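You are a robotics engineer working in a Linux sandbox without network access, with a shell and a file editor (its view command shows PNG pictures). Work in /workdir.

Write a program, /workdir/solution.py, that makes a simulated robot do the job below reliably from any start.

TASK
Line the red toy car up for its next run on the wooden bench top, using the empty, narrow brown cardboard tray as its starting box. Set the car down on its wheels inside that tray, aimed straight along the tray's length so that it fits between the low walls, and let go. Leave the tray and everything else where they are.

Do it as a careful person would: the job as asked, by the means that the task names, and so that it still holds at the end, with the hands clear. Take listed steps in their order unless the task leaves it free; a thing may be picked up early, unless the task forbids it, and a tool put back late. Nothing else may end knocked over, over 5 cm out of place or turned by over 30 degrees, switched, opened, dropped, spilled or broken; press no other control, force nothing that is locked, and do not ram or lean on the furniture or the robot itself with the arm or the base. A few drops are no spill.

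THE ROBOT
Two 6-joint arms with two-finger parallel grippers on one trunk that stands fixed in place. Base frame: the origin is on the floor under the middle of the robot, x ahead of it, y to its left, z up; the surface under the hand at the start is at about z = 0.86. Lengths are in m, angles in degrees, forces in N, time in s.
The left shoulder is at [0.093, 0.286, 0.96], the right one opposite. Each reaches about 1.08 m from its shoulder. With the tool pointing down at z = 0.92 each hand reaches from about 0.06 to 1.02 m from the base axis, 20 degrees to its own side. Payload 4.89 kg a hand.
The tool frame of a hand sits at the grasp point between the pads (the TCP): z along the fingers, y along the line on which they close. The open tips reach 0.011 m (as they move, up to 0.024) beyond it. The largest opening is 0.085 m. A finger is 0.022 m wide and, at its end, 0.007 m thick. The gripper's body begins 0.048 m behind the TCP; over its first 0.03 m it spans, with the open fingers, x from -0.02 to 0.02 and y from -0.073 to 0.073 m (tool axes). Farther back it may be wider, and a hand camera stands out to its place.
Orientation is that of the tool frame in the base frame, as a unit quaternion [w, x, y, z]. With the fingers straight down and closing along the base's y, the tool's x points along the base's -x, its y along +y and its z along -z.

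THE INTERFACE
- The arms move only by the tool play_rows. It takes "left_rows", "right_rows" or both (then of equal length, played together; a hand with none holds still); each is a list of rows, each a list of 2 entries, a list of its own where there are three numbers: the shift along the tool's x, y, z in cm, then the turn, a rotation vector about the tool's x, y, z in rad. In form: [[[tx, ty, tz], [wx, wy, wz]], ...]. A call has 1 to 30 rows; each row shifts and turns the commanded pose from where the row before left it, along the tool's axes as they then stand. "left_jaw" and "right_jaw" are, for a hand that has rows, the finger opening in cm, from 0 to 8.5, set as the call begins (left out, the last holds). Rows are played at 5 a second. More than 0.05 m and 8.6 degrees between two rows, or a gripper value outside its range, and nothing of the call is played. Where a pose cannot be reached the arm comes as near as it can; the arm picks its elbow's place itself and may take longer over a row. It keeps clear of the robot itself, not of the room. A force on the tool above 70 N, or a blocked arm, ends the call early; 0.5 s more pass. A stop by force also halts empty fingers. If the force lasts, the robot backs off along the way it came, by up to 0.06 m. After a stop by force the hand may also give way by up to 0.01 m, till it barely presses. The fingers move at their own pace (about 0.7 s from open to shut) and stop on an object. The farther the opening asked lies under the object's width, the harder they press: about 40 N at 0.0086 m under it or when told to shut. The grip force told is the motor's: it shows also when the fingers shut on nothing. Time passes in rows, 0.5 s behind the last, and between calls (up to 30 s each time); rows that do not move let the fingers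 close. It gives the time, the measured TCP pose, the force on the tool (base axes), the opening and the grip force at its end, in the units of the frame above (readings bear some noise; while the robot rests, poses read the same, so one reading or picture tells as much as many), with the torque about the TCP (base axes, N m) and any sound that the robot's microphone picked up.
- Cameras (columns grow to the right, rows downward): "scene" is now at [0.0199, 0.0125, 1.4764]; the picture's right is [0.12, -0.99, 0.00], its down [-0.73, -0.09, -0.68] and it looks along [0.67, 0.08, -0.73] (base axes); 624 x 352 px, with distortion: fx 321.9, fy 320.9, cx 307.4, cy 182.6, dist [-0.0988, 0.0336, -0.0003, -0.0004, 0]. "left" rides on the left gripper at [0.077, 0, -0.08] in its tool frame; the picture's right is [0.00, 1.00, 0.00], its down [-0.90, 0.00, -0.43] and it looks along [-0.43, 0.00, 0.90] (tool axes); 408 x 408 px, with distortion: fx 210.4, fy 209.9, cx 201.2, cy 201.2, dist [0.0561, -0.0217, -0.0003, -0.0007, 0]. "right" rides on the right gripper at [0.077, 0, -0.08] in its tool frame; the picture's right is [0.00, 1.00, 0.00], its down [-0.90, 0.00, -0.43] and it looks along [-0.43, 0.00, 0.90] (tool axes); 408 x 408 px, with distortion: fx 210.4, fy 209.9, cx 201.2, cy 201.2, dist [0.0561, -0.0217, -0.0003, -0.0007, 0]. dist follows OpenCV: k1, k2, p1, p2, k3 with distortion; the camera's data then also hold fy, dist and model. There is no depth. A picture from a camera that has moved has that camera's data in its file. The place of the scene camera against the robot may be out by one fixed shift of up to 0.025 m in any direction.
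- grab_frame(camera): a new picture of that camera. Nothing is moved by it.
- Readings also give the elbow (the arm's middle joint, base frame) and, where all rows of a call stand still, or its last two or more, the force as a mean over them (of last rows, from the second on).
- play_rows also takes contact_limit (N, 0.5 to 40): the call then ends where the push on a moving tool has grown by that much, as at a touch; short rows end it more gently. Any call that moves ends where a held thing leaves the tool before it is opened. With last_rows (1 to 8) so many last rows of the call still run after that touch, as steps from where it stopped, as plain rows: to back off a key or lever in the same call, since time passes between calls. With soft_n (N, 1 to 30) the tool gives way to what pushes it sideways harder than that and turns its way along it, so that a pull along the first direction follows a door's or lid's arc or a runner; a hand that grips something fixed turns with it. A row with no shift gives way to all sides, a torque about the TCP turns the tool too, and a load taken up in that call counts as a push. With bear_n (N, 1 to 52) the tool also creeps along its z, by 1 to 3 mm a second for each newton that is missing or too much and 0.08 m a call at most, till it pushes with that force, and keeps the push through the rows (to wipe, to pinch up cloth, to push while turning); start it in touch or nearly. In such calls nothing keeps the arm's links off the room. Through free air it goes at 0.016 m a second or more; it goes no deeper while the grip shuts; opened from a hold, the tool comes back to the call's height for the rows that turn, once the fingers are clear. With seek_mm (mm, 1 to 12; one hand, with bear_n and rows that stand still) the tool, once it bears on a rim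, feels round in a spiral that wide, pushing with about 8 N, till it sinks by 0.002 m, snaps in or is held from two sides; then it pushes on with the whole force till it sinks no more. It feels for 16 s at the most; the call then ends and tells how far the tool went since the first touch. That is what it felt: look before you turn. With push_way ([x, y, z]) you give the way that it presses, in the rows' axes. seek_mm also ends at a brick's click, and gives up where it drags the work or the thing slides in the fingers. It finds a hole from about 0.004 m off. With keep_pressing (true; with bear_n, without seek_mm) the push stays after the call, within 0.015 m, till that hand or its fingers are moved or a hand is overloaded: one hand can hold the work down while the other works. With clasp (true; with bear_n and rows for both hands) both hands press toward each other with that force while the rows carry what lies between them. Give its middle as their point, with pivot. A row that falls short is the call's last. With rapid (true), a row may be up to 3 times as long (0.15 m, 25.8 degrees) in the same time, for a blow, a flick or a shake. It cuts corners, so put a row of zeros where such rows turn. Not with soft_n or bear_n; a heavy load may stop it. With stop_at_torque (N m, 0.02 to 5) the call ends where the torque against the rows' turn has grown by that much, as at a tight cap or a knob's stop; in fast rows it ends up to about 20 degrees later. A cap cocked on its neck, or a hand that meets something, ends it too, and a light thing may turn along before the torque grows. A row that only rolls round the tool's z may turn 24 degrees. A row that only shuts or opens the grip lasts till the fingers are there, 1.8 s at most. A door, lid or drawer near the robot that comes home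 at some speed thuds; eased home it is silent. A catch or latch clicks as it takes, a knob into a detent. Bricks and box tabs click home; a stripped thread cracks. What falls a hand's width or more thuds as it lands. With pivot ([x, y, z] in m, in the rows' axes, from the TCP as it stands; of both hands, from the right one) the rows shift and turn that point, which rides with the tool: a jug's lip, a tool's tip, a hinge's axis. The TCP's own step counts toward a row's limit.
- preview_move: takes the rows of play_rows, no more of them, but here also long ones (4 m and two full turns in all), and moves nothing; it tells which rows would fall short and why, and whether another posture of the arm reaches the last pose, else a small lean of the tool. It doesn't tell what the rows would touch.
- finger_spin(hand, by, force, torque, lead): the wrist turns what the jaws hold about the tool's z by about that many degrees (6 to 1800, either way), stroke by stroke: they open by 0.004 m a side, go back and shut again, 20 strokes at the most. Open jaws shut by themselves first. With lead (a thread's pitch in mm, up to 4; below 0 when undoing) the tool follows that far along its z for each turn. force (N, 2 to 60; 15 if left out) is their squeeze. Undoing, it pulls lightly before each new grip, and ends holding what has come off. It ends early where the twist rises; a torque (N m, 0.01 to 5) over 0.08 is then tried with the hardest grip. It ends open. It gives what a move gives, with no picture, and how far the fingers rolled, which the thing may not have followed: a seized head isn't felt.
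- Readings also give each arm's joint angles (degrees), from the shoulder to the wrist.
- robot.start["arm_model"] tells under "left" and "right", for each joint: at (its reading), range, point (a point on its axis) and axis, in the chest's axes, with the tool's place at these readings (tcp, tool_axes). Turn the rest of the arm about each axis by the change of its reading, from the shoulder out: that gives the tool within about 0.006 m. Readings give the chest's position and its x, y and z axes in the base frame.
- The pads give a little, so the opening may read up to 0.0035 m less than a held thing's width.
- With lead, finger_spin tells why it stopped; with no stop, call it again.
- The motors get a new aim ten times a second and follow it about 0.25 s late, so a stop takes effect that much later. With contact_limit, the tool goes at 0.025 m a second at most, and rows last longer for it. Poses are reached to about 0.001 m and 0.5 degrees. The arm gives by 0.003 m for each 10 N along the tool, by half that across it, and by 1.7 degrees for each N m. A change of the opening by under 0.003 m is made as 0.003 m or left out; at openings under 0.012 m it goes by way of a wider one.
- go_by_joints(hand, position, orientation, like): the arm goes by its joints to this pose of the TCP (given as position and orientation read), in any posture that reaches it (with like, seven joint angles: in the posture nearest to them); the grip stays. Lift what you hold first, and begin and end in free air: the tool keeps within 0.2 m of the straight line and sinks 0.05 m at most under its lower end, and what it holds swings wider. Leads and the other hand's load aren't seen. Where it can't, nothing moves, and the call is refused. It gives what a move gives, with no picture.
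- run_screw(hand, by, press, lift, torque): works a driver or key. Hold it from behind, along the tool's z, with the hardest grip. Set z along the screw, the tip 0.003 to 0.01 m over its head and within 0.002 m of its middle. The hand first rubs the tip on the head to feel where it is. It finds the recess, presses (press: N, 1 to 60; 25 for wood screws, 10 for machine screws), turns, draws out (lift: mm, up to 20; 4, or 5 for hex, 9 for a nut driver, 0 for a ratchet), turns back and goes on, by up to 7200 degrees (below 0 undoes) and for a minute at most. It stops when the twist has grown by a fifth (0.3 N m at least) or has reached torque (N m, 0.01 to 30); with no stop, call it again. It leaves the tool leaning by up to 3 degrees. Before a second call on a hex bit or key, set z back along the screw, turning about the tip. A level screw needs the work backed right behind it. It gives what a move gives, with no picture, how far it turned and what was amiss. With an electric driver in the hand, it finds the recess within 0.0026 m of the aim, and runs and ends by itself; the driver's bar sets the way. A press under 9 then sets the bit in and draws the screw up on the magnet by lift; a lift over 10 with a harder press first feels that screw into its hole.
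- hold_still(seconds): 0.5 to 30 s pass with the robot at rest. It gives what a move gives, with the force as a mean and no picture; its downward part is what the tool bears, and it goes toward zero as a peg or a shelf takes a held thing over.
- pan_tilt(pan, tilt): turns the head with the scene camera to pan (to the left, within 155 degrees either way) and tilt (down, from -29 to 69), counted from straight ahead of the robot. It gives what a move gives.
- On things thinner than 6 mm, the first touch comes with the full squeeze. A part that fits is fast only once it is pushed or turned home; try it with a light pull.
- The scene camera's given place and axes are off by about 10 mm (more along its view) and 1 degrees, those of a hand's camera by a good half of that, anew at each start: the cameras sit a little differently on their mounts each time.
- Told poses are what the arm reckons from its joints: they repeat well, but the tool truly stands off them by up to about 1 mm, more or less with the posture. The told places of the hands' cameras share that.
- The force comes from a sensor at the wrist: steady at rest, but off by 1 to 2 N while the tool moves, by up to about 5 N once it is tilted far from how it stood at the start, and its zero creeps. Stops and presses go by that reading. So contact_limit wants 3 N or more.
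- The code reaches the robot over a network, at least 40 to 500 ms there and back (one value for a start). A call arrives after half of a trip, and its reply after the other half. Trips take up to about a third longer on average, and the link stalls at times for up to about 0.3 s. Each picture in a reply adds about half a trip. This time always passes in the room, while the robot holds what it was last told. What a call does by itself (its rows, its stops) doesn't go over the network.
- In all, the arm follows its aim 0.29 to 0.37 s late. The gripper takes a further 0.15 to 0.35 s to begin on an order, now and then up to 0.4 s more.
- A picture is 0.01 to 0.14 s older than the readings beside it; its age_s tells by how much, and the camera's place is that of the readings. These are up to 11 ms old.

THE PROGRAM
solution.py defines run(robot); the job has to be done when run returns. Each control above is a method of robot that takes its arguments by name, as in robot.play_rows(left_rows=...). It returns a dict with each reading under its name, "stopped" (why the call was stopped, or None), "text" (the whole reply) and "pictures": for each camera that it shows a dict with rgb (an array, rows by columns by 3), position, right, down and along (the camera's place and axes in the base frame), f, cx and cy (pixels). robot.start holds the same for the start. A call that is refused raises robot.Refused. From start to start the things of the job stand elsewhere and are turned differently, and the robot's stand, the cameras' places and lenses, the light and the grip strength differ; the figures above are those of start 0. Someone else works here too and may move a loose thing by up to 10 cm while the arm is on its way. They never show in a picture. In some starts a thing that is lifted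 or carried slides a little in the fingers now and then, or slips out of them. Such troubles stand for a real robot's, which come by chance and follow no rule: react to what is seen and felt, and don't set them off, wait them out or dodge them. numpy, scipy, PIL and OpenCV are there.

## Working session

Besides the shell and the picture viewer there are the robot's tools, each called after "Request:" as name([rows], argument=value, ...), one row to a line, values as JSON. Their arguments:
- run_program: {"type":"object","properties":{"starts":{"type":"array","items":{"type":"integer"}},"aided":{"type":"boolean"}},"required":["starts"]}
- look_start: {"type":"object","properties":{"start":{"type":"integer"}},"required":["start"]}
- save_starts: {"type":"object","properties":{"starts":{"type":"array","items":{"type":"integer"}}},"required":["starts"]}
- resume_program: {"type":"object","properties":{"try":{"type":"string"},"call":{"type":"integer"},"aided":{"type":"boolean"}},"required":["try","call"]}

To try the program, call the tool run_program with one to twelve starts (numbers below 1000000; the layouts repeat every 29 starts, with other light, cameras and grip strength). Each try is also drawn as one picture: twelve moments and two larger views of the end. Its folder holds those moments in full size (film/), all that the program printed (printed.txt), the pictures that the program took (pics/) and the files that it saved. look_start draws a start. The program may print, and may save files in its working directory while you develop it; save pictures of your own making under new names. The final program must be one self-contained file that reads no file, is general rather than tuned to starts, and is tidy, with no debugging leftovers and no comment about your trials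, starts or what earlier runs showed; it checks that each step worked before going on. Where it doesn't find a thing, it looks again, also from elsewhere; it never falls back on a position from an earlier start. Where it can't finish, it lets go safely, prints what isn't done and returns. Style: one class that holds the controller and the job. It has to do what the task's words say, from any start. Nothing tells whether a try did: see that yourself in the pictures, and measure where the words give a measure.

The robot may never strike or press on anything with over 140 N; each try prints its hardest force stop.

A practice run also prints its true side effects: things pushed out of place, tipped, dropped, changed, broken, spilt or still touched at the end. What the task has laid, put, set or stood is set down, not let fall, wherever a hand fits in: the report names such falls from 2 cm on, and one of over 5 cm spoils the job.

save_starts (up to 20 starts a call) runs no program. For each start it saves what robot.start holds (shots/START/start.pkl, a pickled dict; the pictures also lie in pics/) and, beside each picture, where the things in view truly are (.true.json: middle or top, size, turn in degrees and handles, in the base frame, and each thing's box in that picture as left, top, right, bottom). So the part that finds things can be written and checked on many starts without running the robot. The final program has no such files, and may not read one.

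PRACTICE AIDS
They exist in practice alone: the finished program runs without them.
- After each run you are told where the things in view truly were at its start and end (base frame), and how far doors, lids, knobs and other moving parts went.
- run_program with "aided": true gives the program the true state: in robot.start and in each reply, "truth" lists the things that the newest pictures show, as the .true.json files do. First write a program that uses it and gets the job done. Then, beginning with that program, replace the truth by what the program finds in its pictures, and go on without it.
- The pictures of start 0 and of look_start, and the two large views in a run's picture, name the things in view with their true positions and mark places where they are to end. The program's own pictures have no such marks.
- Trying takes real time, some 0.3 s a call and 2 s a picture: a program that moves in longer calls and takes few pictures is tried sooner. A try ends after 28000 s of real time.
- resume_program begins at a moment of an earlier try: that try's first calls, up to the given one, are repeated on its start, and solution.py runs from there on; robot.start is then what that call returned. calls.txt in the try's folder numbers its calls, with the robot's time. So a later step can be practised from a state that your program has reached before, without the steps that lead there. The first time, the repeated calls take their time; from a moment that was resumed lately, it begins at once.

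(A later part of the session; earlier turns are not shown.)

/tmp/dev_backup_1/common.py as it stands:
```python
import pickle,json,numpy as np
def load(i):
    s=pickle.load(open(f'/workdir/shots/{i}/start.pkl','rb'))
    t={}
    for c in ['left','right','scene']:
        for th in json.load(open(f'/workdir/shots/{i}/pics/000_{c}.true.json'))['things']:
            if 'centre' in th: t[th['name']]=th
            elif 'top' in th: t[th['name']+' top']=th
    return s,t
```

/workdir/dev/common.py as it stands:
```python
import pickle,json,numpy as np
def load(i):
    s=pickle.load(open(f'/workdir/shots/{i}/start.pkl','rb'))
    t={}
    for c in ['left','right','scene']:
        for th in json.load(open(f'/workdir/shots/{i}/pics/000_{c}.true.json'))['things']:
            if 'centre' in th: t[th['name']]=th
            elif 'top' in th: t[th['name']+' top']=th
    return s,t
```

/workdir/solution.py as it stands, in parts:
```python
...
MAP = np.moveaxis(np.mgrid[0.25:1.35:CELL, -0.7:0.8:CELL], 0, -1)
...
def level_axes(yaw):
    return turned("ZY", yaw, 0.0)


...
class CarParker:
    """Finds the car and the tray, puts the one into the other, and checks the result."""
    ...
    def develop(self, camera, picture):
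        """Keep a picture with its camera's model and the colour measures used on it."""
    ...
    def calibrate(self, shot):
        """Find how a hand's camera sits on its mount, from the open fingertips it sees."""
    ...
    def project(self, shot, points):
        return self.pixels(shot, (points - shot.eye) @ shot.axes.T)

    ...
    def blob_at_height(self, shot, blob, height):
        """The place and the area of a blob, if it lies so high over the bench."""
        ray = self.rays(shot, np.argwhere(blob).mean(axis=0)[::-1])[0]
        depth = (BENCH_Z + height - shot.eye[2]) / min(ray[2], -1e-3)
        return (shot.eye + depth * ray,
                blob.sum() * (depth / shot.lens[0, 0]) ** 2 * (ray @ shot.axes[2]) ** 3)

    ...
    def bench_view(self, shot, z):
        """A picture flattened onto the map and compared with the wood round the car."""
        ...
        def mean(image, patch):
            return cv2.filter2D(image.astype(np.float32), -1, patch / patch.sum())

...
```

Request:
run_program(starts=[44,60,69,64,49,50,51,52,53,54], aided=true)

```text
start 44: the program ran to its end; ended at 220 s after 136 calls; force stops 0; side effects: none; picture: runs/011_start44/film.png
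truly, at the start (base frame, m): toy car middle [0.974, -0.098, 0.891], turned -106.0 degrees; egg tray top [0.828, 0.155, 0.864], turned -110.0 degrees; sponge middle [0.61, -0.2, 0.876]; rubber duck middle [0.627, -0.005, 0.898], turned 135.0 degrees; egg boiler lid middle [0.813, -0.262, 0.974], turned to -0.0 degrees (shut 0.0, open 105.0); egg boiler start button middle [0.753, -0.185, 0.894], slid to -0.0 (shut 0.0, open 0.002); egg tray middle [0.828, 0.155, 0.871], turned -110.0 degrees; egg boiler middle [0.813, -0.262, 0.897], turned -135.0 degrees
truly, at the end (base frame, m): toy car middle [0.974, -0.098, 0.891], turned -106.0 degrees; egg tray top [0.828, 0.155, 0.864], turned -110.0 degrees; egg boiler lid middle [0.828, -0.266, 0.974], turned to -0.0 degrees (shut 0.0, open 105.0); lid middle [1.045, -0.182, 1.013], turned -135.0 degrees; bottle of boiled water middle [1.045, -0.182, 0.939], turned -135.0 degrees; egg boiler middle [0.828, -0.266, 0.897], turned -125.0 degrees; egg boiler start button middle [0.756, -0.2, 0.894], slid to -0.0 (shut 0.0, open 0.002); sugar cube middle [1.128, -0.083, 0.87], turned -140.0 degrees; sugar cube middle [1.146, -0.1, 0.87], turned -134.0 degrees; egg boiler cord middle [0.907, -0.433, 0.9]; sugar cube middle [1.164, -0.118, 0.87], turned -135.0 degrees; sugar cube middle [1.148, -0.062, 0.87], turned -135.0 degrees; sugar cube middle [1.166, -0.078, 0.87], turned -133.0 degrees; egg boiler plug middle [0.899, -0.489, 1.03], turned -135.0 degrees; sugar cube middle [1.185, -0.1, 0.87], turned -130.0 degrees; sugar box middle [1.179, -0.076, 0.87], turned -135.0 degrees
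truly, parts that move: egg boiler lid turns from 0 (shut) to 105 (open) degrees: -0 at the start, -0 to -0 on the way, -0 at the end; egg boiler start button slides from 0 (shut) to 2 (open) mm: -0 at the start, -0 to -0 on the way, -0 at the end; right bench top drawer slides from 0 (shut) to 520 (open) mm: 0 at the start, 0 to 0 on the way, 0 at the end
Setback: the fingers met something on the way to the car
Setback: the fingers met something on the way to the car
Setback: the fingers met something on the way to the car
Setback: the fingers met something on the way to the car
Setback: the fingers met something on the way to the car
Setback: the fingers met something on the way to the car
Setback: the fingers met something on the way to the car
Setback: the fingers met something on the way to the car
Not done: the car is not lined up in the tray.

start 60: the program ran to its end; ended at 56 s after 39 calls; force stops 0; side effects: none; picture: runs/011_start60/film.png
truly, at the start (base frame, m): toy car middle [0.959, -0.071, 0.891], turned 67.0 degrees; egg tray top [0.812, 0.144, 0.864], turned -129.0 degrees; sponge middle [0.61, -0.2, 0.876]; egg boiler start button middle [0.753, -0.185, 0.894], slid to -0.0 (shut 0.0, open 0.002); egg boiler lid middle [0.813, -0.262, 0.974], turned to -0.0 degrees (shut 0.0, open 105.0); rubber duck middle [0.61, 0.012, 0.898], turned 135.0 degrees; egg boiler middle [0.813, -0.262, 0.897], turned -135.0 degrees; egg tray middle [0.812, 0.144, 0.871], turned -129.0 degrees
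truly, at the end (base frame, m): toy car middle [0.812, 0.143, 0.895], turned 51.0 degrees; egg tray top [0.812, 0.144, 0.864], turned -129.0 degrees; egg tray middle [0.812, 0.144, 0.871], turned -129.0 degrees; rubber duck middle [0.61, 0.012, 0.898], turned 135.0 degrees; egg boiler start button middle [0.753, -0.185, 0.894], slid to -0.0 (shut 0.0, open 0.002); egg boiler lid middle [0.813, -0.262, 0.974], turned to -0.0 degrees (shut 0.0, open 105.0); sponge middle [0.61, -0.2, 0.876]; right bench top drawer middle [0.727, -0.083, 0.704], slid to 0.0 (shut 0.0, open 0.52); bottle of boiled water middle [1.045, -0.182, 0.939], turned -135.0 degrees; egg boiler middle [0.813, -0.262, 0.897], turned -135.0 degrees; sugar cube middle [1.128, -0.083, 0.87], turned -140.0 degrees; sugar cube middle [1.148, -0.062, 0.87], turned -135.0 degrees; sugar cube middle [1.168, -0.039, 0.87], turned -139.0 degrees
truly, parts that move: egg boiler start button slides from 0 (shut) to 2 (open) mm: -0 at the start, -0 to -0 on the way, -0 at the end; egg boiler lid turns from 0 (shut) to 105 (open) degrees: -0 at the start, -0 to -0 on the way, -0 at the end; right bench top drawer slides from 0 (shut) to 520 (open) mm: 0 at the start, 0 to 0 on the way, 0 at the end
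Done: the car stands on its wheels in the tray, along its length.

start 69: the program ran to its end; ended at 57 s after 39 calls; force stops 0; side effects: none; picture: runs/011_start69/film.png
truly, at the start (base frame, m): toy car middle [0.952, -0.098, 0.891], turned 169.0 degrees; egg tray top [0.858, 0.045, 0.864], turned -114.0 degrees; sponge middle [0.61, -0.2, 0.876]; egg boiler lid middle [0.813, -0.262, 0.974], turned to -0.0 degrees (shut 0.0, open 105.0); egg boiler start button middle [0.753, -0.185, 0.894], slid to -0.0 (shut 0.0, open 0.002); rubber duck middle [0.699, -0.077, 0.898], turned 135.0 degrees; egg boiler middle [0.813, -0.262, 0.897], turned -135.0 degrees
truly, at the end (base frame, m): toy car middle [0.857, 0.047, 0.895], turned -113.0 degrees; egg tray top [0.858, 0.045, 0.864], turned -114.0 degrees; egg tray middle [0.858, 0.045, 0.871], turned -114.0 degrees; rubber duck middle [0.699, -0.077, 0.898], turned 135.0 degrees; egg boiler start button middle [0.753, -0.185, 0.894], slid to -0.0 (shut 0.0, open 0.002); lid middle [1.045, -0.182, 1.013], turned -135.0 degrees; egg boiler lid middle [0.813, -0.262, 0.974], turned to -0.0 degrees (shut 0.0, open 105.0); bottle of boiled water middle [1.045, -0.182, 0.939], turned -135.0 degrees; egg boiler middle [0.813, -0.262, 0.897], turned -135.0 degrees; sugar cube middle [1.128, -0.083, 0.87], turned -140.0 degrees; sponge middle [0.61, -0.2, 0.876]; sugar cube middle [1.146, -0.1, 0.87], turned -134.0 degrees; right bench top drawer middle [0.727, -0.083, 0.704], slid to 0.0 (shut 0.0, open 0.52); sugar cube middle [1.166, -0.078, 0.87], turned -133.0 degrees; sugar cube middle [1.164, -0.118, 0.87], turned -135.0 degrees; sugar box middle [1.179, -0.076, 0.87], turned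 -135.0 degrees
truly, parts that move: egg boiler lid turns from 0 (shut) to 105 (open) degrees: -0 at the start, -0 to -0 on the way, -0 at the end; egg boiler start button slides from 0 (shut) to 2 (open) mm: -0 at the start, -0 to -0 on the way, -0 at the end; right bench top drawer slides from 0 (shut) to 520 (open) mm: 0 at the start, 0 to 0 on the way, 0 at the end
Done: the car stands on its wheels in the tray, along its length.

start 64: the program ran to its end; ended at 57 s after 34 calls; force stops 0; side effects: none; picture: runs/011_start64/film.png
truly, at the start (base frame, m): toy car middle [0.984, -0.013, 0.891], turned 17.0 degrees; egg tray top [0.876, 0.112, 0.864], turned 25.0 degrees; sponge middle [0.61, -0.2, 0.876]; egg boiler lid middle [0.813, -0.262, 0.974], turned to -0.0 degrees (shut 0.0, open 105.0); egg boiler start button middle [0.753, -0.185, 0.894], slid to -0.0 (shut 0.0, open 0.002); rubber duck middle [0.689, -0.067, 0.898], turned 135.0 degrees; egg boiler middle [0.813, -0.262, 0.897], turned -135.0 degrees; egg boiler plug middle [0.899, -0.489, 1.03], turned -135.0 degrees; egg boiler cord middle [0.89, -0.44, 0.899]; right bench top drawer middle [0.727, -0.083, 0.704], slid to 0.0 (shut 0.0, open 0.52); lid middle [1.045, -0.182, 1.013], turned -135.0 degrees
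truly, at the end (base frame, m): toy car middle [0.876, 0.113, 0.895], turned 26.0 degrees; egg tray top [0.876, 0.112, 0.864], turned 25.0 degrees; egg tray middle [0.876, 0.112, 0.871], turned 25.0 degrees; rubber duck middle [0.689, -0.067, 0.898], turned 135.0 degrees; lid middle [1.045, -0.182, 1.013], turned -135.0 degrees; egg boiler lid middle [0.813, -0.262, 0.974], turned to -0.0 degrees (shut 0.0, open 105.0); bottle of boiled water middle [1.045, -0.182, 0.939], turned -135.0 degrees; egg boiler middle [0.813, -0.262, 0.897], turned -135.0 degrees; sugar cube middle [1.128, -0.083, 0.87], turned -140.0 degrees; right bench top drawer middle [0.727, -0.083, 0.704], slid to 0.0 (shut 0.0, open 0.52); sponge middle [0.61, -0.2, 0.876]; sugar cube middle [1.148, -0.062, 0.87], turned -135.0 degrees; sugar cube middle [1.168, -0.039, 0.87], turned -139.0 degrees; sugar cube middle [1.146, -0.1, 0.87], turned -134.0 degrees; sugar cube middle [1.166, -0.078, 0.87], turned -133.0 degrees; sugar cube middle [1.191, -0.02, 0.87], turned -129.0 degrees
truly, parts that move: egg boiler lid turns from 0 (shut) to 105 (open) degrees: -0 at the start, -0 to -0 on the way, -0 at the end; egg boiler start button slides from 0 (shut) to 2 (open) mm: -0 at the start, -0 to -0 on the way, -0 at the end; right bench top drawer slides from 0 (shut) to 520 (open) mm: 0 at the start, 0 to 0 on the way, 0 at the end
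Done: the car stands on its wheels in the tray, along its length.

start 49: the program ran to its end; ended at 62 s after 49 calls; force stops 0; side effects: none; picture: runs/011_start49/film.png
truly, at the start (base frame, m): toy car middle [0.905, -0.088, 0.891], turned 149.0 degrees; egg tray top [0.768, 0.11, 0.864], turned -69.0 degrees; egg tray middle [0.768, 0.11, 0.871], turned -69.0 degrees; sponge middle [0.646, -0.235, 0.876]; rubber duck middle [0.643, -0.107, 0.898], turned 135.0 degrees; egg boiler lid middle [0.849, -0.297, 0.974], turned to -0.0 degrees (shut 0.0, open 105.0); egg boiler start button middle [0.788, -0.22, 0.894], slid to -0.0 (shut 0.0, open 0.002)
truly, at the end (base frame, m): toy car middle [0.765, 0.114, 0.895], turned -69.0 degrees; egg tray top [0.768, 0.11, 0.864], turned -69.0 degrees; egg tray middle [0.768, 0.11, 0.871], turned -69.0 degrees; rubber duck middle [0.643, -0.107, 0.898], turned 135.0 degrees; egg boiler lid middle [0.849, -0.297, 0.974], turned to -0.0 degrees (shut 0.0, open 105.0); right bench top drawer middle [0.762, -0.119, 0.704], slid to 0.0 (shut 0.0, open 0.52); egg boiler middle [0.849, -0.297, 0.897], turned -135.0 degrees; lid middle [1.08, -0.218, 1.013], turned -135.0 degrees; bottle of boiled water middle [1.08, -0.218, 0.939], turned -135.0 degrees
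truly, parts that move: egg boiler lid turns from 0 (shut) to 105 (open) degrees: -0 at the start, -0 to -0 on the way, -0 at the end; egg boiler start button slides from 0 (shut) to 2 (open) mm: -0 at the start, -0 to -0 on the way, -0 at the end; right bench top drawer slides from 0 (shut) to 520 (open) mm: 0 at the start, 0 to 0 on the way, 0 at the end; buckwheat dispenser crank turns from 0 (shut) to 360 (open) degrees: 0 at the start, 0 to 0 on the way, 0 at the end
Done: the car stands on its wheels in the tray, along its length.

start 50: the program ran to its end; ended at 46 s after 39 calls; force stops 0; side effects: none; picture: runs/011_start50/film.png
truly, at the start (base frame, m): toy car middle [0.786, 0.099, 0.891], turned 83.0 degrees; egg tray top [0.689, 0.231, 0.864], turned -120.0 degrees; rubber duck middle [0.551, 0.071, 0.898], turned 135.0 degrees; sponge middle [0.61, -0.2, 0.876]; egg tray middle [0.689, 0.231, 0.871], turned -120.0 degrees; egg boiler start button middle [0.753, -0.185, 0.894], slid to -0.0 (shut 0.0, open 0.002); egg boiler lid middle [0.813, -0.262, 0.974], turned to -0.0 degrees (shut 0.0, open 105.0)
truly, at the end (base frame, m): toy car middle [0.688, 0.23, 0.895], turned 60.0 degrees; egg tray top [0.689, 0.231, 0.864], turned -120.0 degrees; egg tray middle [0.689, 0.231, 0.871], turned -120.0 degrees; rubber duck middle [0.551, 0.071, 0.898], turned 135.0 degrees; sponge middle [0.61, -0.2, 0.876]
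truly, parts that move: egg boiler start button slides from 0 (shut) to 2 (open) mm: -0 at the start, -0 to -0 on the way, -0 at the end; egg boiler lid turns from 0 (shut) to 105 (open) degrees: -0 at the start, -0 to -0 on the way, -0 at the end; right bench top drawer slides from 0 (shut) to 520 (open) mm: 0 at the start, 0 to 0 on the way, 0 at the end
Done: the car stands on its wheels in the tray, along its length.

start 51: the program ran to its end; ended at 56 s after 48 calls; force stops 0; side effects: none; picture: runs/011_start51/film.png
truly, at the start (base frame, m): toy car middle [0.938, -0.025, 0.891], turned -89.0 degrees; egg tray top [0.81, 0.16, 0.864], turned 144.0 degrees; sponge middle [0.61, -0.2, 0.876]; egg boiler lid middle [0.813, -0.262, 0.974], turned to -0.0 degrees (shut 0.0, open 105.0); egg tray middle [0.81, 0.16, 0.871], turned 144.0 degrees; egg boiler start button middle [0.753, -0.185, 0.894], slid to -0.0 (shut 0.0, open 0.002); rubber duck middle [0.691, -0.069, 0.898], turned 135.0 degrees; egg boiler middle [0.813, -0.262, 0.897], turned -135.0 degrees
truly, at the end (base frame, m): toy car middle [0.811, 0.161, 0.895], turned -36.0 degrees; egg tray top [0.811, 0.16, 0.864], turned 144.0 degrees; egg tray middle [0.811, 0.16, 0.871], turned 144.0 degrees; rubber duck middle [0.691, -0.069, 0.898], turned 135.0 degrees; kitchen scale middle [1.117, 0.382, 0.869], turned 135.0 degrees; sponge middle [0.61, -0.2, 0.876]; right bench top drawer middle [0.727, -0.083, 0.704], slid to 0.0 (shut 0.0, open 0.52)
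truly, parts that move: egg boiler lid turns from 0 (shut) to 105 (open) degrees: -0 at the start, -0 to -0 on the way, -0 at the end; egg boiler start button slides from 0 (shut) to 2 (open) mm: -0 at the start, -0 to -0 on the way, -0 at the end; right bench top drawer slides from 0 (shut) to 520 (open) mm: 0 at the start, 0 to 0 on the way, 0 at the end; buckwheat dispenser crank turns from 0 (shut) to 360 (open) degrees: 0 at the start, 0 to 0 on the way, 0 at the end
Done: the car stands on its wheels in the tray, along its length.

start 52: the program ran to its end; ended at 56 s after 43 calls; force stops 0; side effects: none; picture: runs/011_start52/film.png
truly, at the start (base frame, m): toy car middle [1.03, 0.076, 0.891], turned 177.0 degrees; egg tray top [0.89, 0.285, 0.864], turned 111.0 degrees; sponge middle [0.61, -0.2, 0.876]; egg boiler start button middle [0.753, -0.185, 0.894], slid to -0.0 (shut 0.0, open 0.002); rubber duck middle [0.75, 0.071, 0.898], turned 135.0 degrees; egg boiler lid middle [0.813, -0.262, 0.974], turned to -0.0 degrees (shut 0.0, open 105.0)
truly, at the end (base frame, m): toy car middle [0.891, 0.284, 0.895], turned 110.0 degrees; egg tray top [0.89, 0.285, 0.864], turned 111.0 degrees; egg tray middle [0.89, 0.285, 0.871], turned 111.0 degrees; kitchen scale middle [1.117, 0.382, 0.869], turned 135.0 degrees; rubber duck middle [0.75, 0.071, 0.898], turned 135.0 degrees; china bowl middle [1.229, 0.171, 0.888], turned 135.0 degrees; sponge middle [0.61, -0.2, 0.876]; buckwheat dispenser crank middle [1.254, 0.09, 1.065], turned to 0.0 degrees (shut 0.0, open 360.0)
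truly, parts that move: egg boiler start button slides from 0 (shut) to 2 (open) mm: -0 at the start, -0 to -0 on the way, -0 at the end; egg boiler lid turns from 0 (shut) to 105 (open) degrees: -0 at the start, -0 to -0 on the way, -0 at the end; buckwheat dispenser crank turns from 0 (shut) to 360 (open) degrees: 0 at the start, 0 to 0 on the way, 0 at the end; kitchen scale tare button slides from 0 (shut) to 2 (open) mm: -0 at the start, -0 to -0 on the way, -0 at the end
Done: the car stands on its wheels in the tray, along its length.

start 53: the program ran to its end; ended at 67 s after 42 calls; force stops 0; side effects: none; picture: runs/011_start53/film.png
truly, at the start (base frame, m): toy car middle [0.878, -0.057, 0.891], turned 152.0 degrees; egg tray top [0.757, 0.165, 0.864], turned -55.0 degrees; sponge middle [0.61, -0.2, 0.876]; egg tray middle [0.757, 0.165, 0.871], turned -55.0 degrees; rubber duck middle [0.622, 0.001, 0.898], turned 135.0 degrees; egg boiler start button middle [0.753, -0.185, 0.894], slid to -0.0 (shut 0.0, open 0.002); egg boiler lid middle [0.813, -0.262, 0.974], turned to -0.0 degrees (shut 0.0, open 105.0)
truly, at the end (base frame, m): toy car middle [0.758, 0.162, 0.895], turned 125.0 degrees; egg tray top [0.757, 0.165, 0.864], turned -55.0 degrees; egg tray middle [0.757, 0.165, 0.871], turned -55.0 degrees; rubber duck middle [0.622, 0.001, 0.898], turned 135.0 degrees; sponge middle [0.61, -0.2, 0.876]; right bench top drawer middle [0.727, -0.083, 0.704], slid to 0.0 (shut 0.0, open 0.52)
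truly, parts that move: egg boiler start button slides from 0 (shut) to 2 (open) mm: -0 at the start, -0 to -0 on the way, -0 at the end; egg boiler lid turns from 0 (shut) to 105 (open) degrees: -0 at the start, -0 to -0 on the way, -0 at the end; right bench top drawer slides from 0 (shut) to 520 (open) mm: 0 at the start, 0 to 0 on the way, 0 at the end
Done: the car stands on its wheels in the tray, along its length.

start 54: the program ran to its end; ended at 49 s after 43 calls; force stops 0; side effects: none; picture: runs/011_start54/film.png
truly, at the start (base frame, m): toy car middle [0.82, 0.059, 0.891], turned -180.0 degrees; egg tray top [0.726, 0.207, 0.864], turned -128.0 degrees; sponge middle [0.61, -0.2, 0.876]; egg boiler lid middle [0.813, -0.262, 0.974], turned to -0.0 degrees (shut 0.0, open 105.0); egg boiler start button middle [0.753, -0.185, 0.894], slid to -0.0 (shut 0.0, open 0.002); rubber duck middle [0.581, 0.042, 0.898], turned 135.0 degrees; egg tray middle [0.726, 0.207, 0.871], turned -128.0 degrees; egg boiler middle [0.813, -0.262, 0.897], turned -135.0 degrees
truly, at the end (base frame, m): toy car middle [0.727, 0.208, 0.895], turned -128.0 degrees; egg tray top [0.726, 0.207, 0.864], turned -128.0 degrees; egg tray middle [0.726, 0.207, 0.871], turned -128.0 degrees; rubber duck middle [0.581, 0.042, 0.898], turned 135.0 degrees; kitchen scale middle [1.117, 0.382, 0.869], turned 135.0 degrees; sponge middle [0.61, -0.2, 0.876]
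truly, parts that move: egg boiler lid turns from 0 (shut) to 105 (open) degrees: -0 at the start, -0 to -0 on the way, -0 at the end; egg boiler start button slides from 0 (shut) to 2 (open) mm: -0 at the start, -0 to -0 on the way, -0 at the end; right bench top drawer slides from 0 (shut) to 520 (open) mm: 0 at the start, 0 to 0 on the way, 0 at the end
Done: the car stands on its wheels in the tray, along its length.
```

```bash
cd /workdir; python3 dev/summ.py 011; cut -c1-135 runs/011_start44/trace.txt | sed 's/TRUE //g; s/toy car/C/; s/egg tray/T/' | grep -v sight_car | head -22; python3 dev/t_map.py runs/011_start{44,60,69,64}; python3 - <<'E'
import pickle,numpy as np,cv2
d=pickle.load(open('runs/011_start44/log.pkl','rb'))
ims=[d['log'][i]['pic']['rgb'][...,::-1] for i in (1,3,4)]
m=cv2.imread('/tmp/map.png'); m=cv2.resize(m,(1224,224))
cv2.imwrite('/tmp/a.png',np.vstack([np.hstack(ims),m]))
E
```

```text
011_start44 pics 48 hang [] clr [] [0.56, 0.58, 0.57, 0.57, 0.56, 0.59, 0.58, 0.57] spotcost 52 minov 1 corr 0 MOVED egg boiler pic7 [ 0.004 -0.001  0.   ]
      clear boiler -1@5 bottle 13@6 ('right cost 151', '-137.467  -40.')
011_start49 pics 21 hang (15, 16) clr [0.71, 0.64, 0.79, 0.57] [0.7, 0.75] spotcost 50 minov 0.79 corr 0
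      clear  ('right cost 2', '329.715   5.')
011_start50 pics 16 hang (15, 15) clr [0.66, 0.51, 0.51, 0.52] [0.66, 0.69] spotcost 41 minov 0.79 corr 0
      clear  ('left cost -12', '83.707  0.')
011_start51 pics 20 hang (18, 21) clr [0.74, 0.66, 0.71, 0.63] [0.74, 0.71] spotcost 49 minov 0.72 corr 0
      clear  ('left cost 44', '101.111 -35.')
011_start52 pics 18 hang (18, 21) clr [0.82, 0.78, 0.78, 0.78] [0.81, 0.83] spotcost 44 minov 0.89 corr 0
      clear  ('left cost 39', '355.286  35.')
011_start53 pics 17 hang (17, 17) clr [0.73, 0.86, 0.86, 0.49] [0.73, 0.67] spotcost 43 minov 0.79 corr 0
      clear  ('left cost 10', '331.381  15.')
011_start54 pics 18 hang (14, 15) clr [0.67, 0.61, 0.65, 0.42] [0.67, 0.63] spotcost 24 minov 0.79 corr 0
      clear  ('left cost -11', '0.512 0.')
011_start60 pics 16 hang (17, 18) clr [0.78, 0.66, 0.82, 0.61] [0.79, 0.76] spotcost 32 minov 0.87 corr 0
      clear bottle 26@6 ('right cost 58', '237.364 -20.')
011_start64 pics 13 hang (17, 18) clr [0.63, 0.58, 0.58, 0.53] [0.63, 0.58] spotcost 22 minov 0.87 corr 0
      clear  ('right cost 22', '16.894 25.')
011_start69 pics 16 hang (16, 17) clr [0.62, 0.65, 0.65, 0.48] [0.62, 0.66] spotcost 32 minov 0.81 corr 0
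      clear boiler 40@6 bottle 36@8 ('right cost 12', '349.099  15.')
       pic 0 scene C [0.974, -0.098, 0.891] -106.0 0 T [0.828, 0.155, 0.864] -110.0 
   5.7 spot_car() car[ 0.9976 -0.091   0.891 ] yaw -124.4 tilt 0.0 cost 14 ov 0.60
       pic 1 right C [0.974, -0.098, 0.891] -106.0 0 T [0.828, 0.155, 0.864] -110.0 
       pic 2 right C [0.974, -0.098, 0.891] -106.0 0 T [0.828, 0.155, 0.864] -110.0 
   9.6 spot_car() car[ 0.9779 -0.0972  0.891 ] yaw -105.7 tilt 0.0 cost 27 ov 0.81
   9.6 plan_grip() plan right cost 186 [   0.968   -0.107    0.908 -135.671  -40.       0.   ] -> 245
       pic 3 right C [0.974, -0.098, 0.891] -106.0 0 T [0.828, 0.155, 0.864] -110.0 
  15.8 spot_car() car[ 0.9793 -0.0911  0.895 ] yaw 78.2 tilt 0.0 cost 52 ov 0.56
  15.8 fit_tray(0.12, 60) tray[ 0.8289  0.1565 70.    ] sc 0.990 merit 0.56 seen 1.00 clear 0.56
  15.8 plan_grip() plan right cost 155 [   0.967   -0.108    0.908 -135.671  -45.       0.   ] -> 250
       pic 4 right C [0.974, -0.098, 0.891] -106.0 0 T [0.828, 0.155, 0.864] -110.0 
  19.6 spot_car() car[ 0.9782 -0.0964  0.891 ] yaw -106.7 tilt 0.0 cost 29 ov 0.85
  19.6 plan_grip() plan right cost 152 [   0.968   -0.106    0.908 -136.72   -40.       0.   ] -> 250
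       pic 5 right C [0.974, -0.098, 0.891] -106.0 0 T [0.828, 0.155, 0.864] -110.0 
  21.6 spot_car() car[ 0.9758 -0.0975  0.891 ] yaw -106.5 tilt 0.0 cost 37 ov 0.87
  24.3 STOP stopped in row 4 (right hand): the force on the tool changed by as much as was asked; the 
  26.9 let_go() None
       pic 6 scene C [0.974, -0.098, 0.891] -106.0 0 T [0.828, 0.155, 0.864] -110.0 
  34.1 spot_car() car[ 0.9984 -0.0913  0.891 ] yaw -127.8 tilt 0.0 cost 14 ov 0.59
       pic 7 right C [0.974, -0.098, 0.891] -106.0 0 T [0.828, 0.155, 0.864] -110.0 
       pic 8 right C [0.974, -0.098, 0.891] -106.0 0 T [0.828, 0.155, 0.864] -110.0 
  38.0 spot_car() car[ 0.9779 -0.0966  0.891 ] yaw -104.9 tilt 0.0 cost 26 ov 0.80
```

View /tmp/a.png

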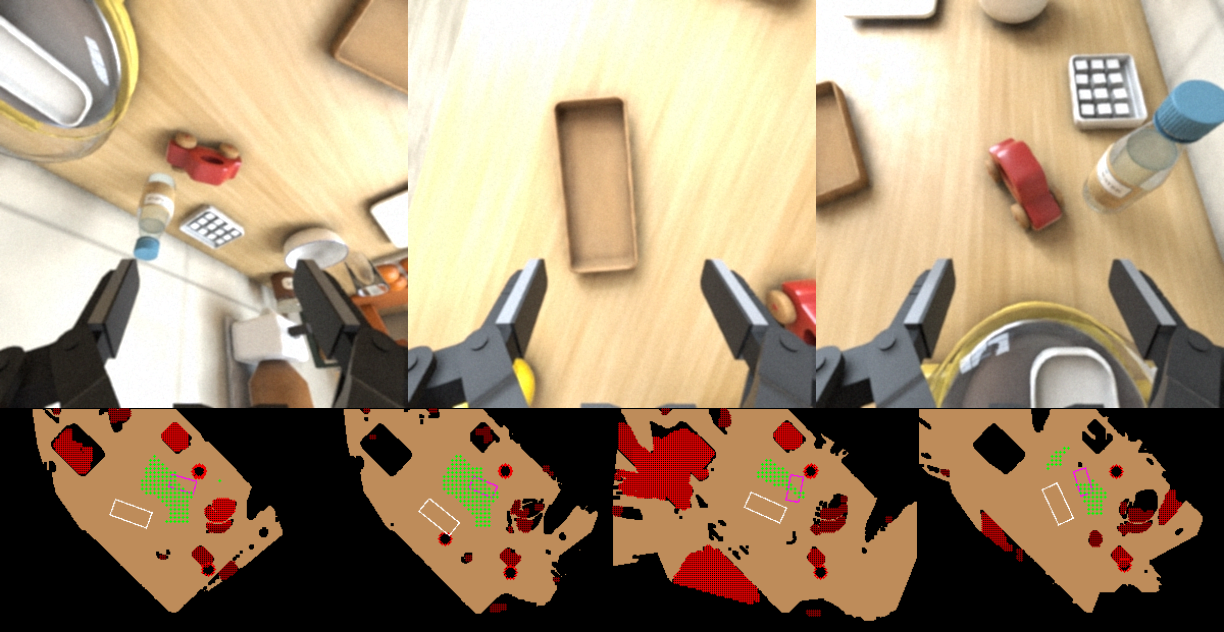

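```bash
cd /workdir/dev; cat > t_obs.py <<'E'
import sys,pickle,numpy as np,cv2,glob
import importlib.util
spec=importlib.util.spec_from_file_location('sol','/workdir/solution.py'); S=importlib.util.module_from_spec(spec); spec.loader.exec_module(S)
from types import SimpleNamespace as N
from scipy import ndimage
def prep(f,n=6):
    d=pickle.load(open(f+'/log.pkl','rb'))
    j=S.CarParker(N(start=d['start']))
    for l in d['log'][:n]:
        j.state=l['state']
        if l['cam']!='scene' and j.state[l['cam']+'_finger_gap']<0.08: break
        sh=j.develop(l['cam'],l['pic']); sh.rgb=l['pic']['rgb']
        if sh.jaws_open: j.calibrate(sh)
    for sh,h in zip(j.shots,('left','right')): sh.rgb=d['start']['pictures'][h]['rgb']
    T={}
    for tt in [d['start'].get('truth')]+[l['truth'] for l in d['log']]:
        for t in tt or []:
            if 'centre' in t: T.setdefault(t['name'],t)
    c=T['toy car']; t=T['egg tray']
    j.car=N(middle=np.array(c['centre']),axes=S.level_axes(c['yaw'])); j.tray=N(pose=np.r_[t['centre'][:2],t['yaw']],doubt=0)
    j.picked_at=j.car.middle[:2]; j.T=T
    return j
if __name__=='__main__':
  rows=[]
  for f in sys.argv[1:]:
    j=prep(f); B=np.array(j.T['egg boiler lid']['centre'][:2]); i0,j0=((B-[0.25,-0.7])/S.CELL).astype(int)
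    sl=(slice(i0-40,i0+60),slice(j0-40,j0+60)); row=[]
    for sh in j.shots:
        if sh.jaws_open and sh.eye[2]>1.03:
            v=j.bench_view(sh,0.86)
            if v.seen[i0-20:i0+20,j0-20:j0+20].mean()<0.15: continue
            uv=j.project(sh,np.dstack([S.MAP,np.full(S.MAP.shape[:2],0.86)])); im=cv2.remap(sh.rgb[...,::-1].copy(),uv,None,1)
            c=np.zeros_like(im); c[v.seen]=(0,0,200); c[v.wood]=(90,140,190); c[v.glare]=255
            for a in (im,c): cv2.circle(a,(int(j0),int(i0)),18,(0,255,0),1)
            row.append(cv2.resize(np.hstack([im[sl][::-1,::-1],c[sl][::-1,::-1]]),None,fx=1.6,fy=1.6))
            blue = (sh.warmth < np.percentile(sh.warmth, 10) - 0.22) & (sh.light > np.log(70))
            lab,n=ndimage.label(ndimage.binary_opening(blue,np.ones((3,3))))
    for sh in j.shots:
        if not sh.jaws_open: continue
        blue = (sh.warmth < np.percentile(sh.warmth, 10) - 0.22) & (sh.light > np.log(70))
        lab,n=ndimage.label(ndimage.binary_opening(blue,np.ones((3,3))))
        for k in range(1,n+1):
            m=lab==k; p,a=j.blob_at_height(sh,m,0.157)
            if 0.0003<a<0.004: print(f[-7:],sh.camera,np.round(p[:2]-B-[.232,.08],3),round(a*1e4,1),'d%.2f'%np.linalg.norm(p-sh.eye),sh.rgb[m].mean(0).round(),np.argwhere(m).mean(0).round())
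    while len(row)<4: row.append(np.zeros((160,320,3),np.uint8))
    rows.append(np.hstack(row[:4]))
  cv2.imwrite('/tmp/a.png',np.vstack(rows))
E
python3 t_obs.py /workdir/runs/011_start{44,60,69,64,49,53}
```

```text
start44 right [-0.491 -0.042] 7.8 d0.27 [ 67. 127.  86.] [187. 230.]
start44 right [-0.016  0.001] 7.5 d0.63 [121. 161. 181.] [389. 237.]
start44 right [-0.011  0.004] 8.7 d0.32 [115. 158. 182.] [249. 147.]
start44 right [-0.012  0.004] 8.7 d0.32 [114. 157. 180.] [248. 147.]
start44 right [-0.005  0.001] 10.0 d0.19 [101. 144. 167.] [110. 375.]
start60 right [-0.508 -0.021] 12.5 d0.20 [ 67. 121.  80.] [213. 206.]
start60 right [-0.008  0.003] 9.2 d0.34 [ 77. 104. 116.] [260. 147.]
start60 right [-0.009  0.003] 9.3 d0.34 [ 79. 107. 118.] [259. 147.]
start60 right [-0.34   0.296] 9.4 d0.16 [92. 96. 97.] [361.  37.]
start60 right [-0.012  0.014] 3.6 d0.17 [ 75. 109. 123.] [242. 394.]
start69 right [-0.503 -0.043] 17.1 d0.29 [ 54. 101.  66.] [208. 240.]
start69 right [-0.007  0.003] 9.5 d0.33 [ 93. 131. 144.] [242. 162.]
start69 right [-0.007  0.003] 9.6 d0.33 [ 89. 126. 138.] [241. 162.]
start69 right [-0.01   0.006] 8.9 d0.26 [101. 140. 153.] [306. 135.]
start64 right [-0.467 -0.032] 14.9 d0.17 [ 57. 102.  61.] [151. 218.]
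start64 left [-0.01   0.008] 8.7 d0.39 [102. 132. 133.] [234.  99.]
start64 left [-0.01   0.008] 8.7 d0.39 [ 85. 111. 112.] [234.  99.]
start64 right [-0.023  0.016] 4.1 d0.25 [ 96. 124. 126.] [269.  13.]
start49 right [-0.006  0.002] 4.6 d0.41 [68. 88. 98.] [296. 109.]
start49 right [-0.006  0.003] 4.2 d0.41 [60. 79. 90.] [296. 109.]
start53 right [-0.006 -0.001] 10.2 d0.40 [ 89. 119. 117.] [293. 130.]
start53 right [-0.006 -0.001] 10.3 d0.40 [ 94. 125. 123.] [293. 130.]
start53 left [-0.016  0.008] 8.2 d0.34 [110. 143. 141.] [345. 172.]
```

View /tmp/a.png

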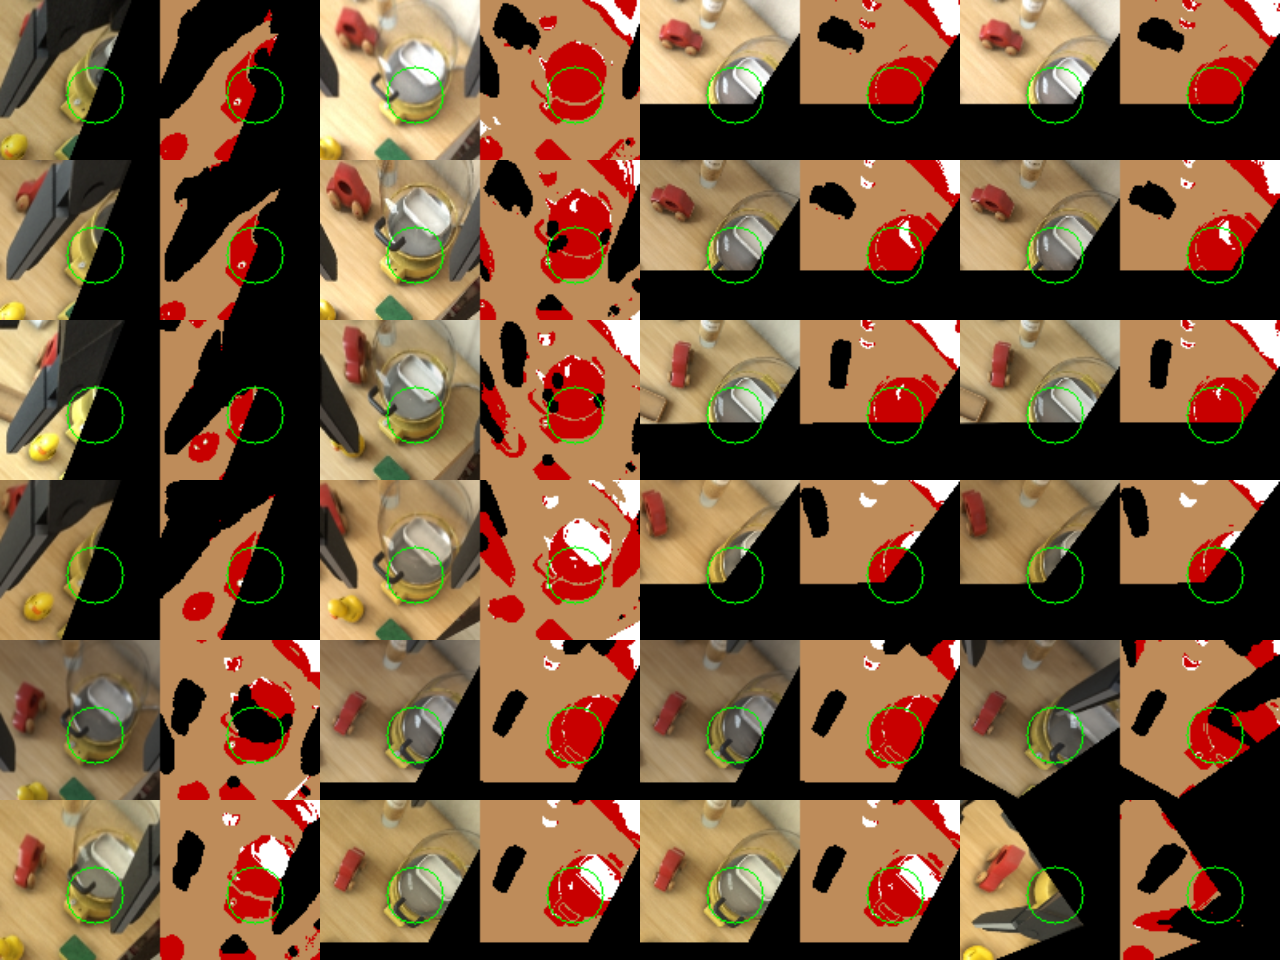

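```bash
cd /workdir/dev; python3 - <<'E'
from common import load
import numpy as np
np.set_printoptions(precision=3,suppress=True)
s,t=load(0)
m=s['arm_model']['right']
for k,v in m.items(): print(k,np.array(v).tolist())
E
ls ../runs/011_start44/film | head -20
```

```text
at [16.39, 6.94, 0.0, 84.35, 91.28, 89.98, 16.4]
range [[-170.0, 170.0], [-95.0, 112.0], [0.0, 0.0], [2.0, 164.0], [-66.0, 273.0], [-170.0, 170.0], [-175.0, 175.0]]
point [[0.06, -0.42, 0.0], [0.0211, -0.2876, 0.0], [0.0211, -0.2876, 0.0], [0.1073, -0.3988, 0.4219], [0.4833, -0.2882, 0.4131], [0.4474, -0.1664, 0.4131], [0.5433, -0.1381, 0.3131]]
axis [[0.0, 0.0, 1.0], [-0.2821, 0.9594, 0.0], [0.0, 0.0, 0.0], [-0.2821, 0.9594, 0.0], [0.2821, -0.9594, 0.0], [-0.9594, -0.2821, 0.0001], [-0.0002, 0.0003, -1.0]]
slides [False, False, False, False, False, False, False]
tcp [0.5433, -0.1381, 0.171]
tool_axes [[-1.0, 0.0001, 0.0002], [0.0001, 1.0, 0.0003], [-0.0002, 0.0003, -1.0]]
00_0s.png
01_16s.png
02_33s.png
03_49s.png
04_63s.png
05_83s.png
06_104s.png
07_116s.png
08_143s.png
09_163s.png
10_190s.png
11_220s.png
```

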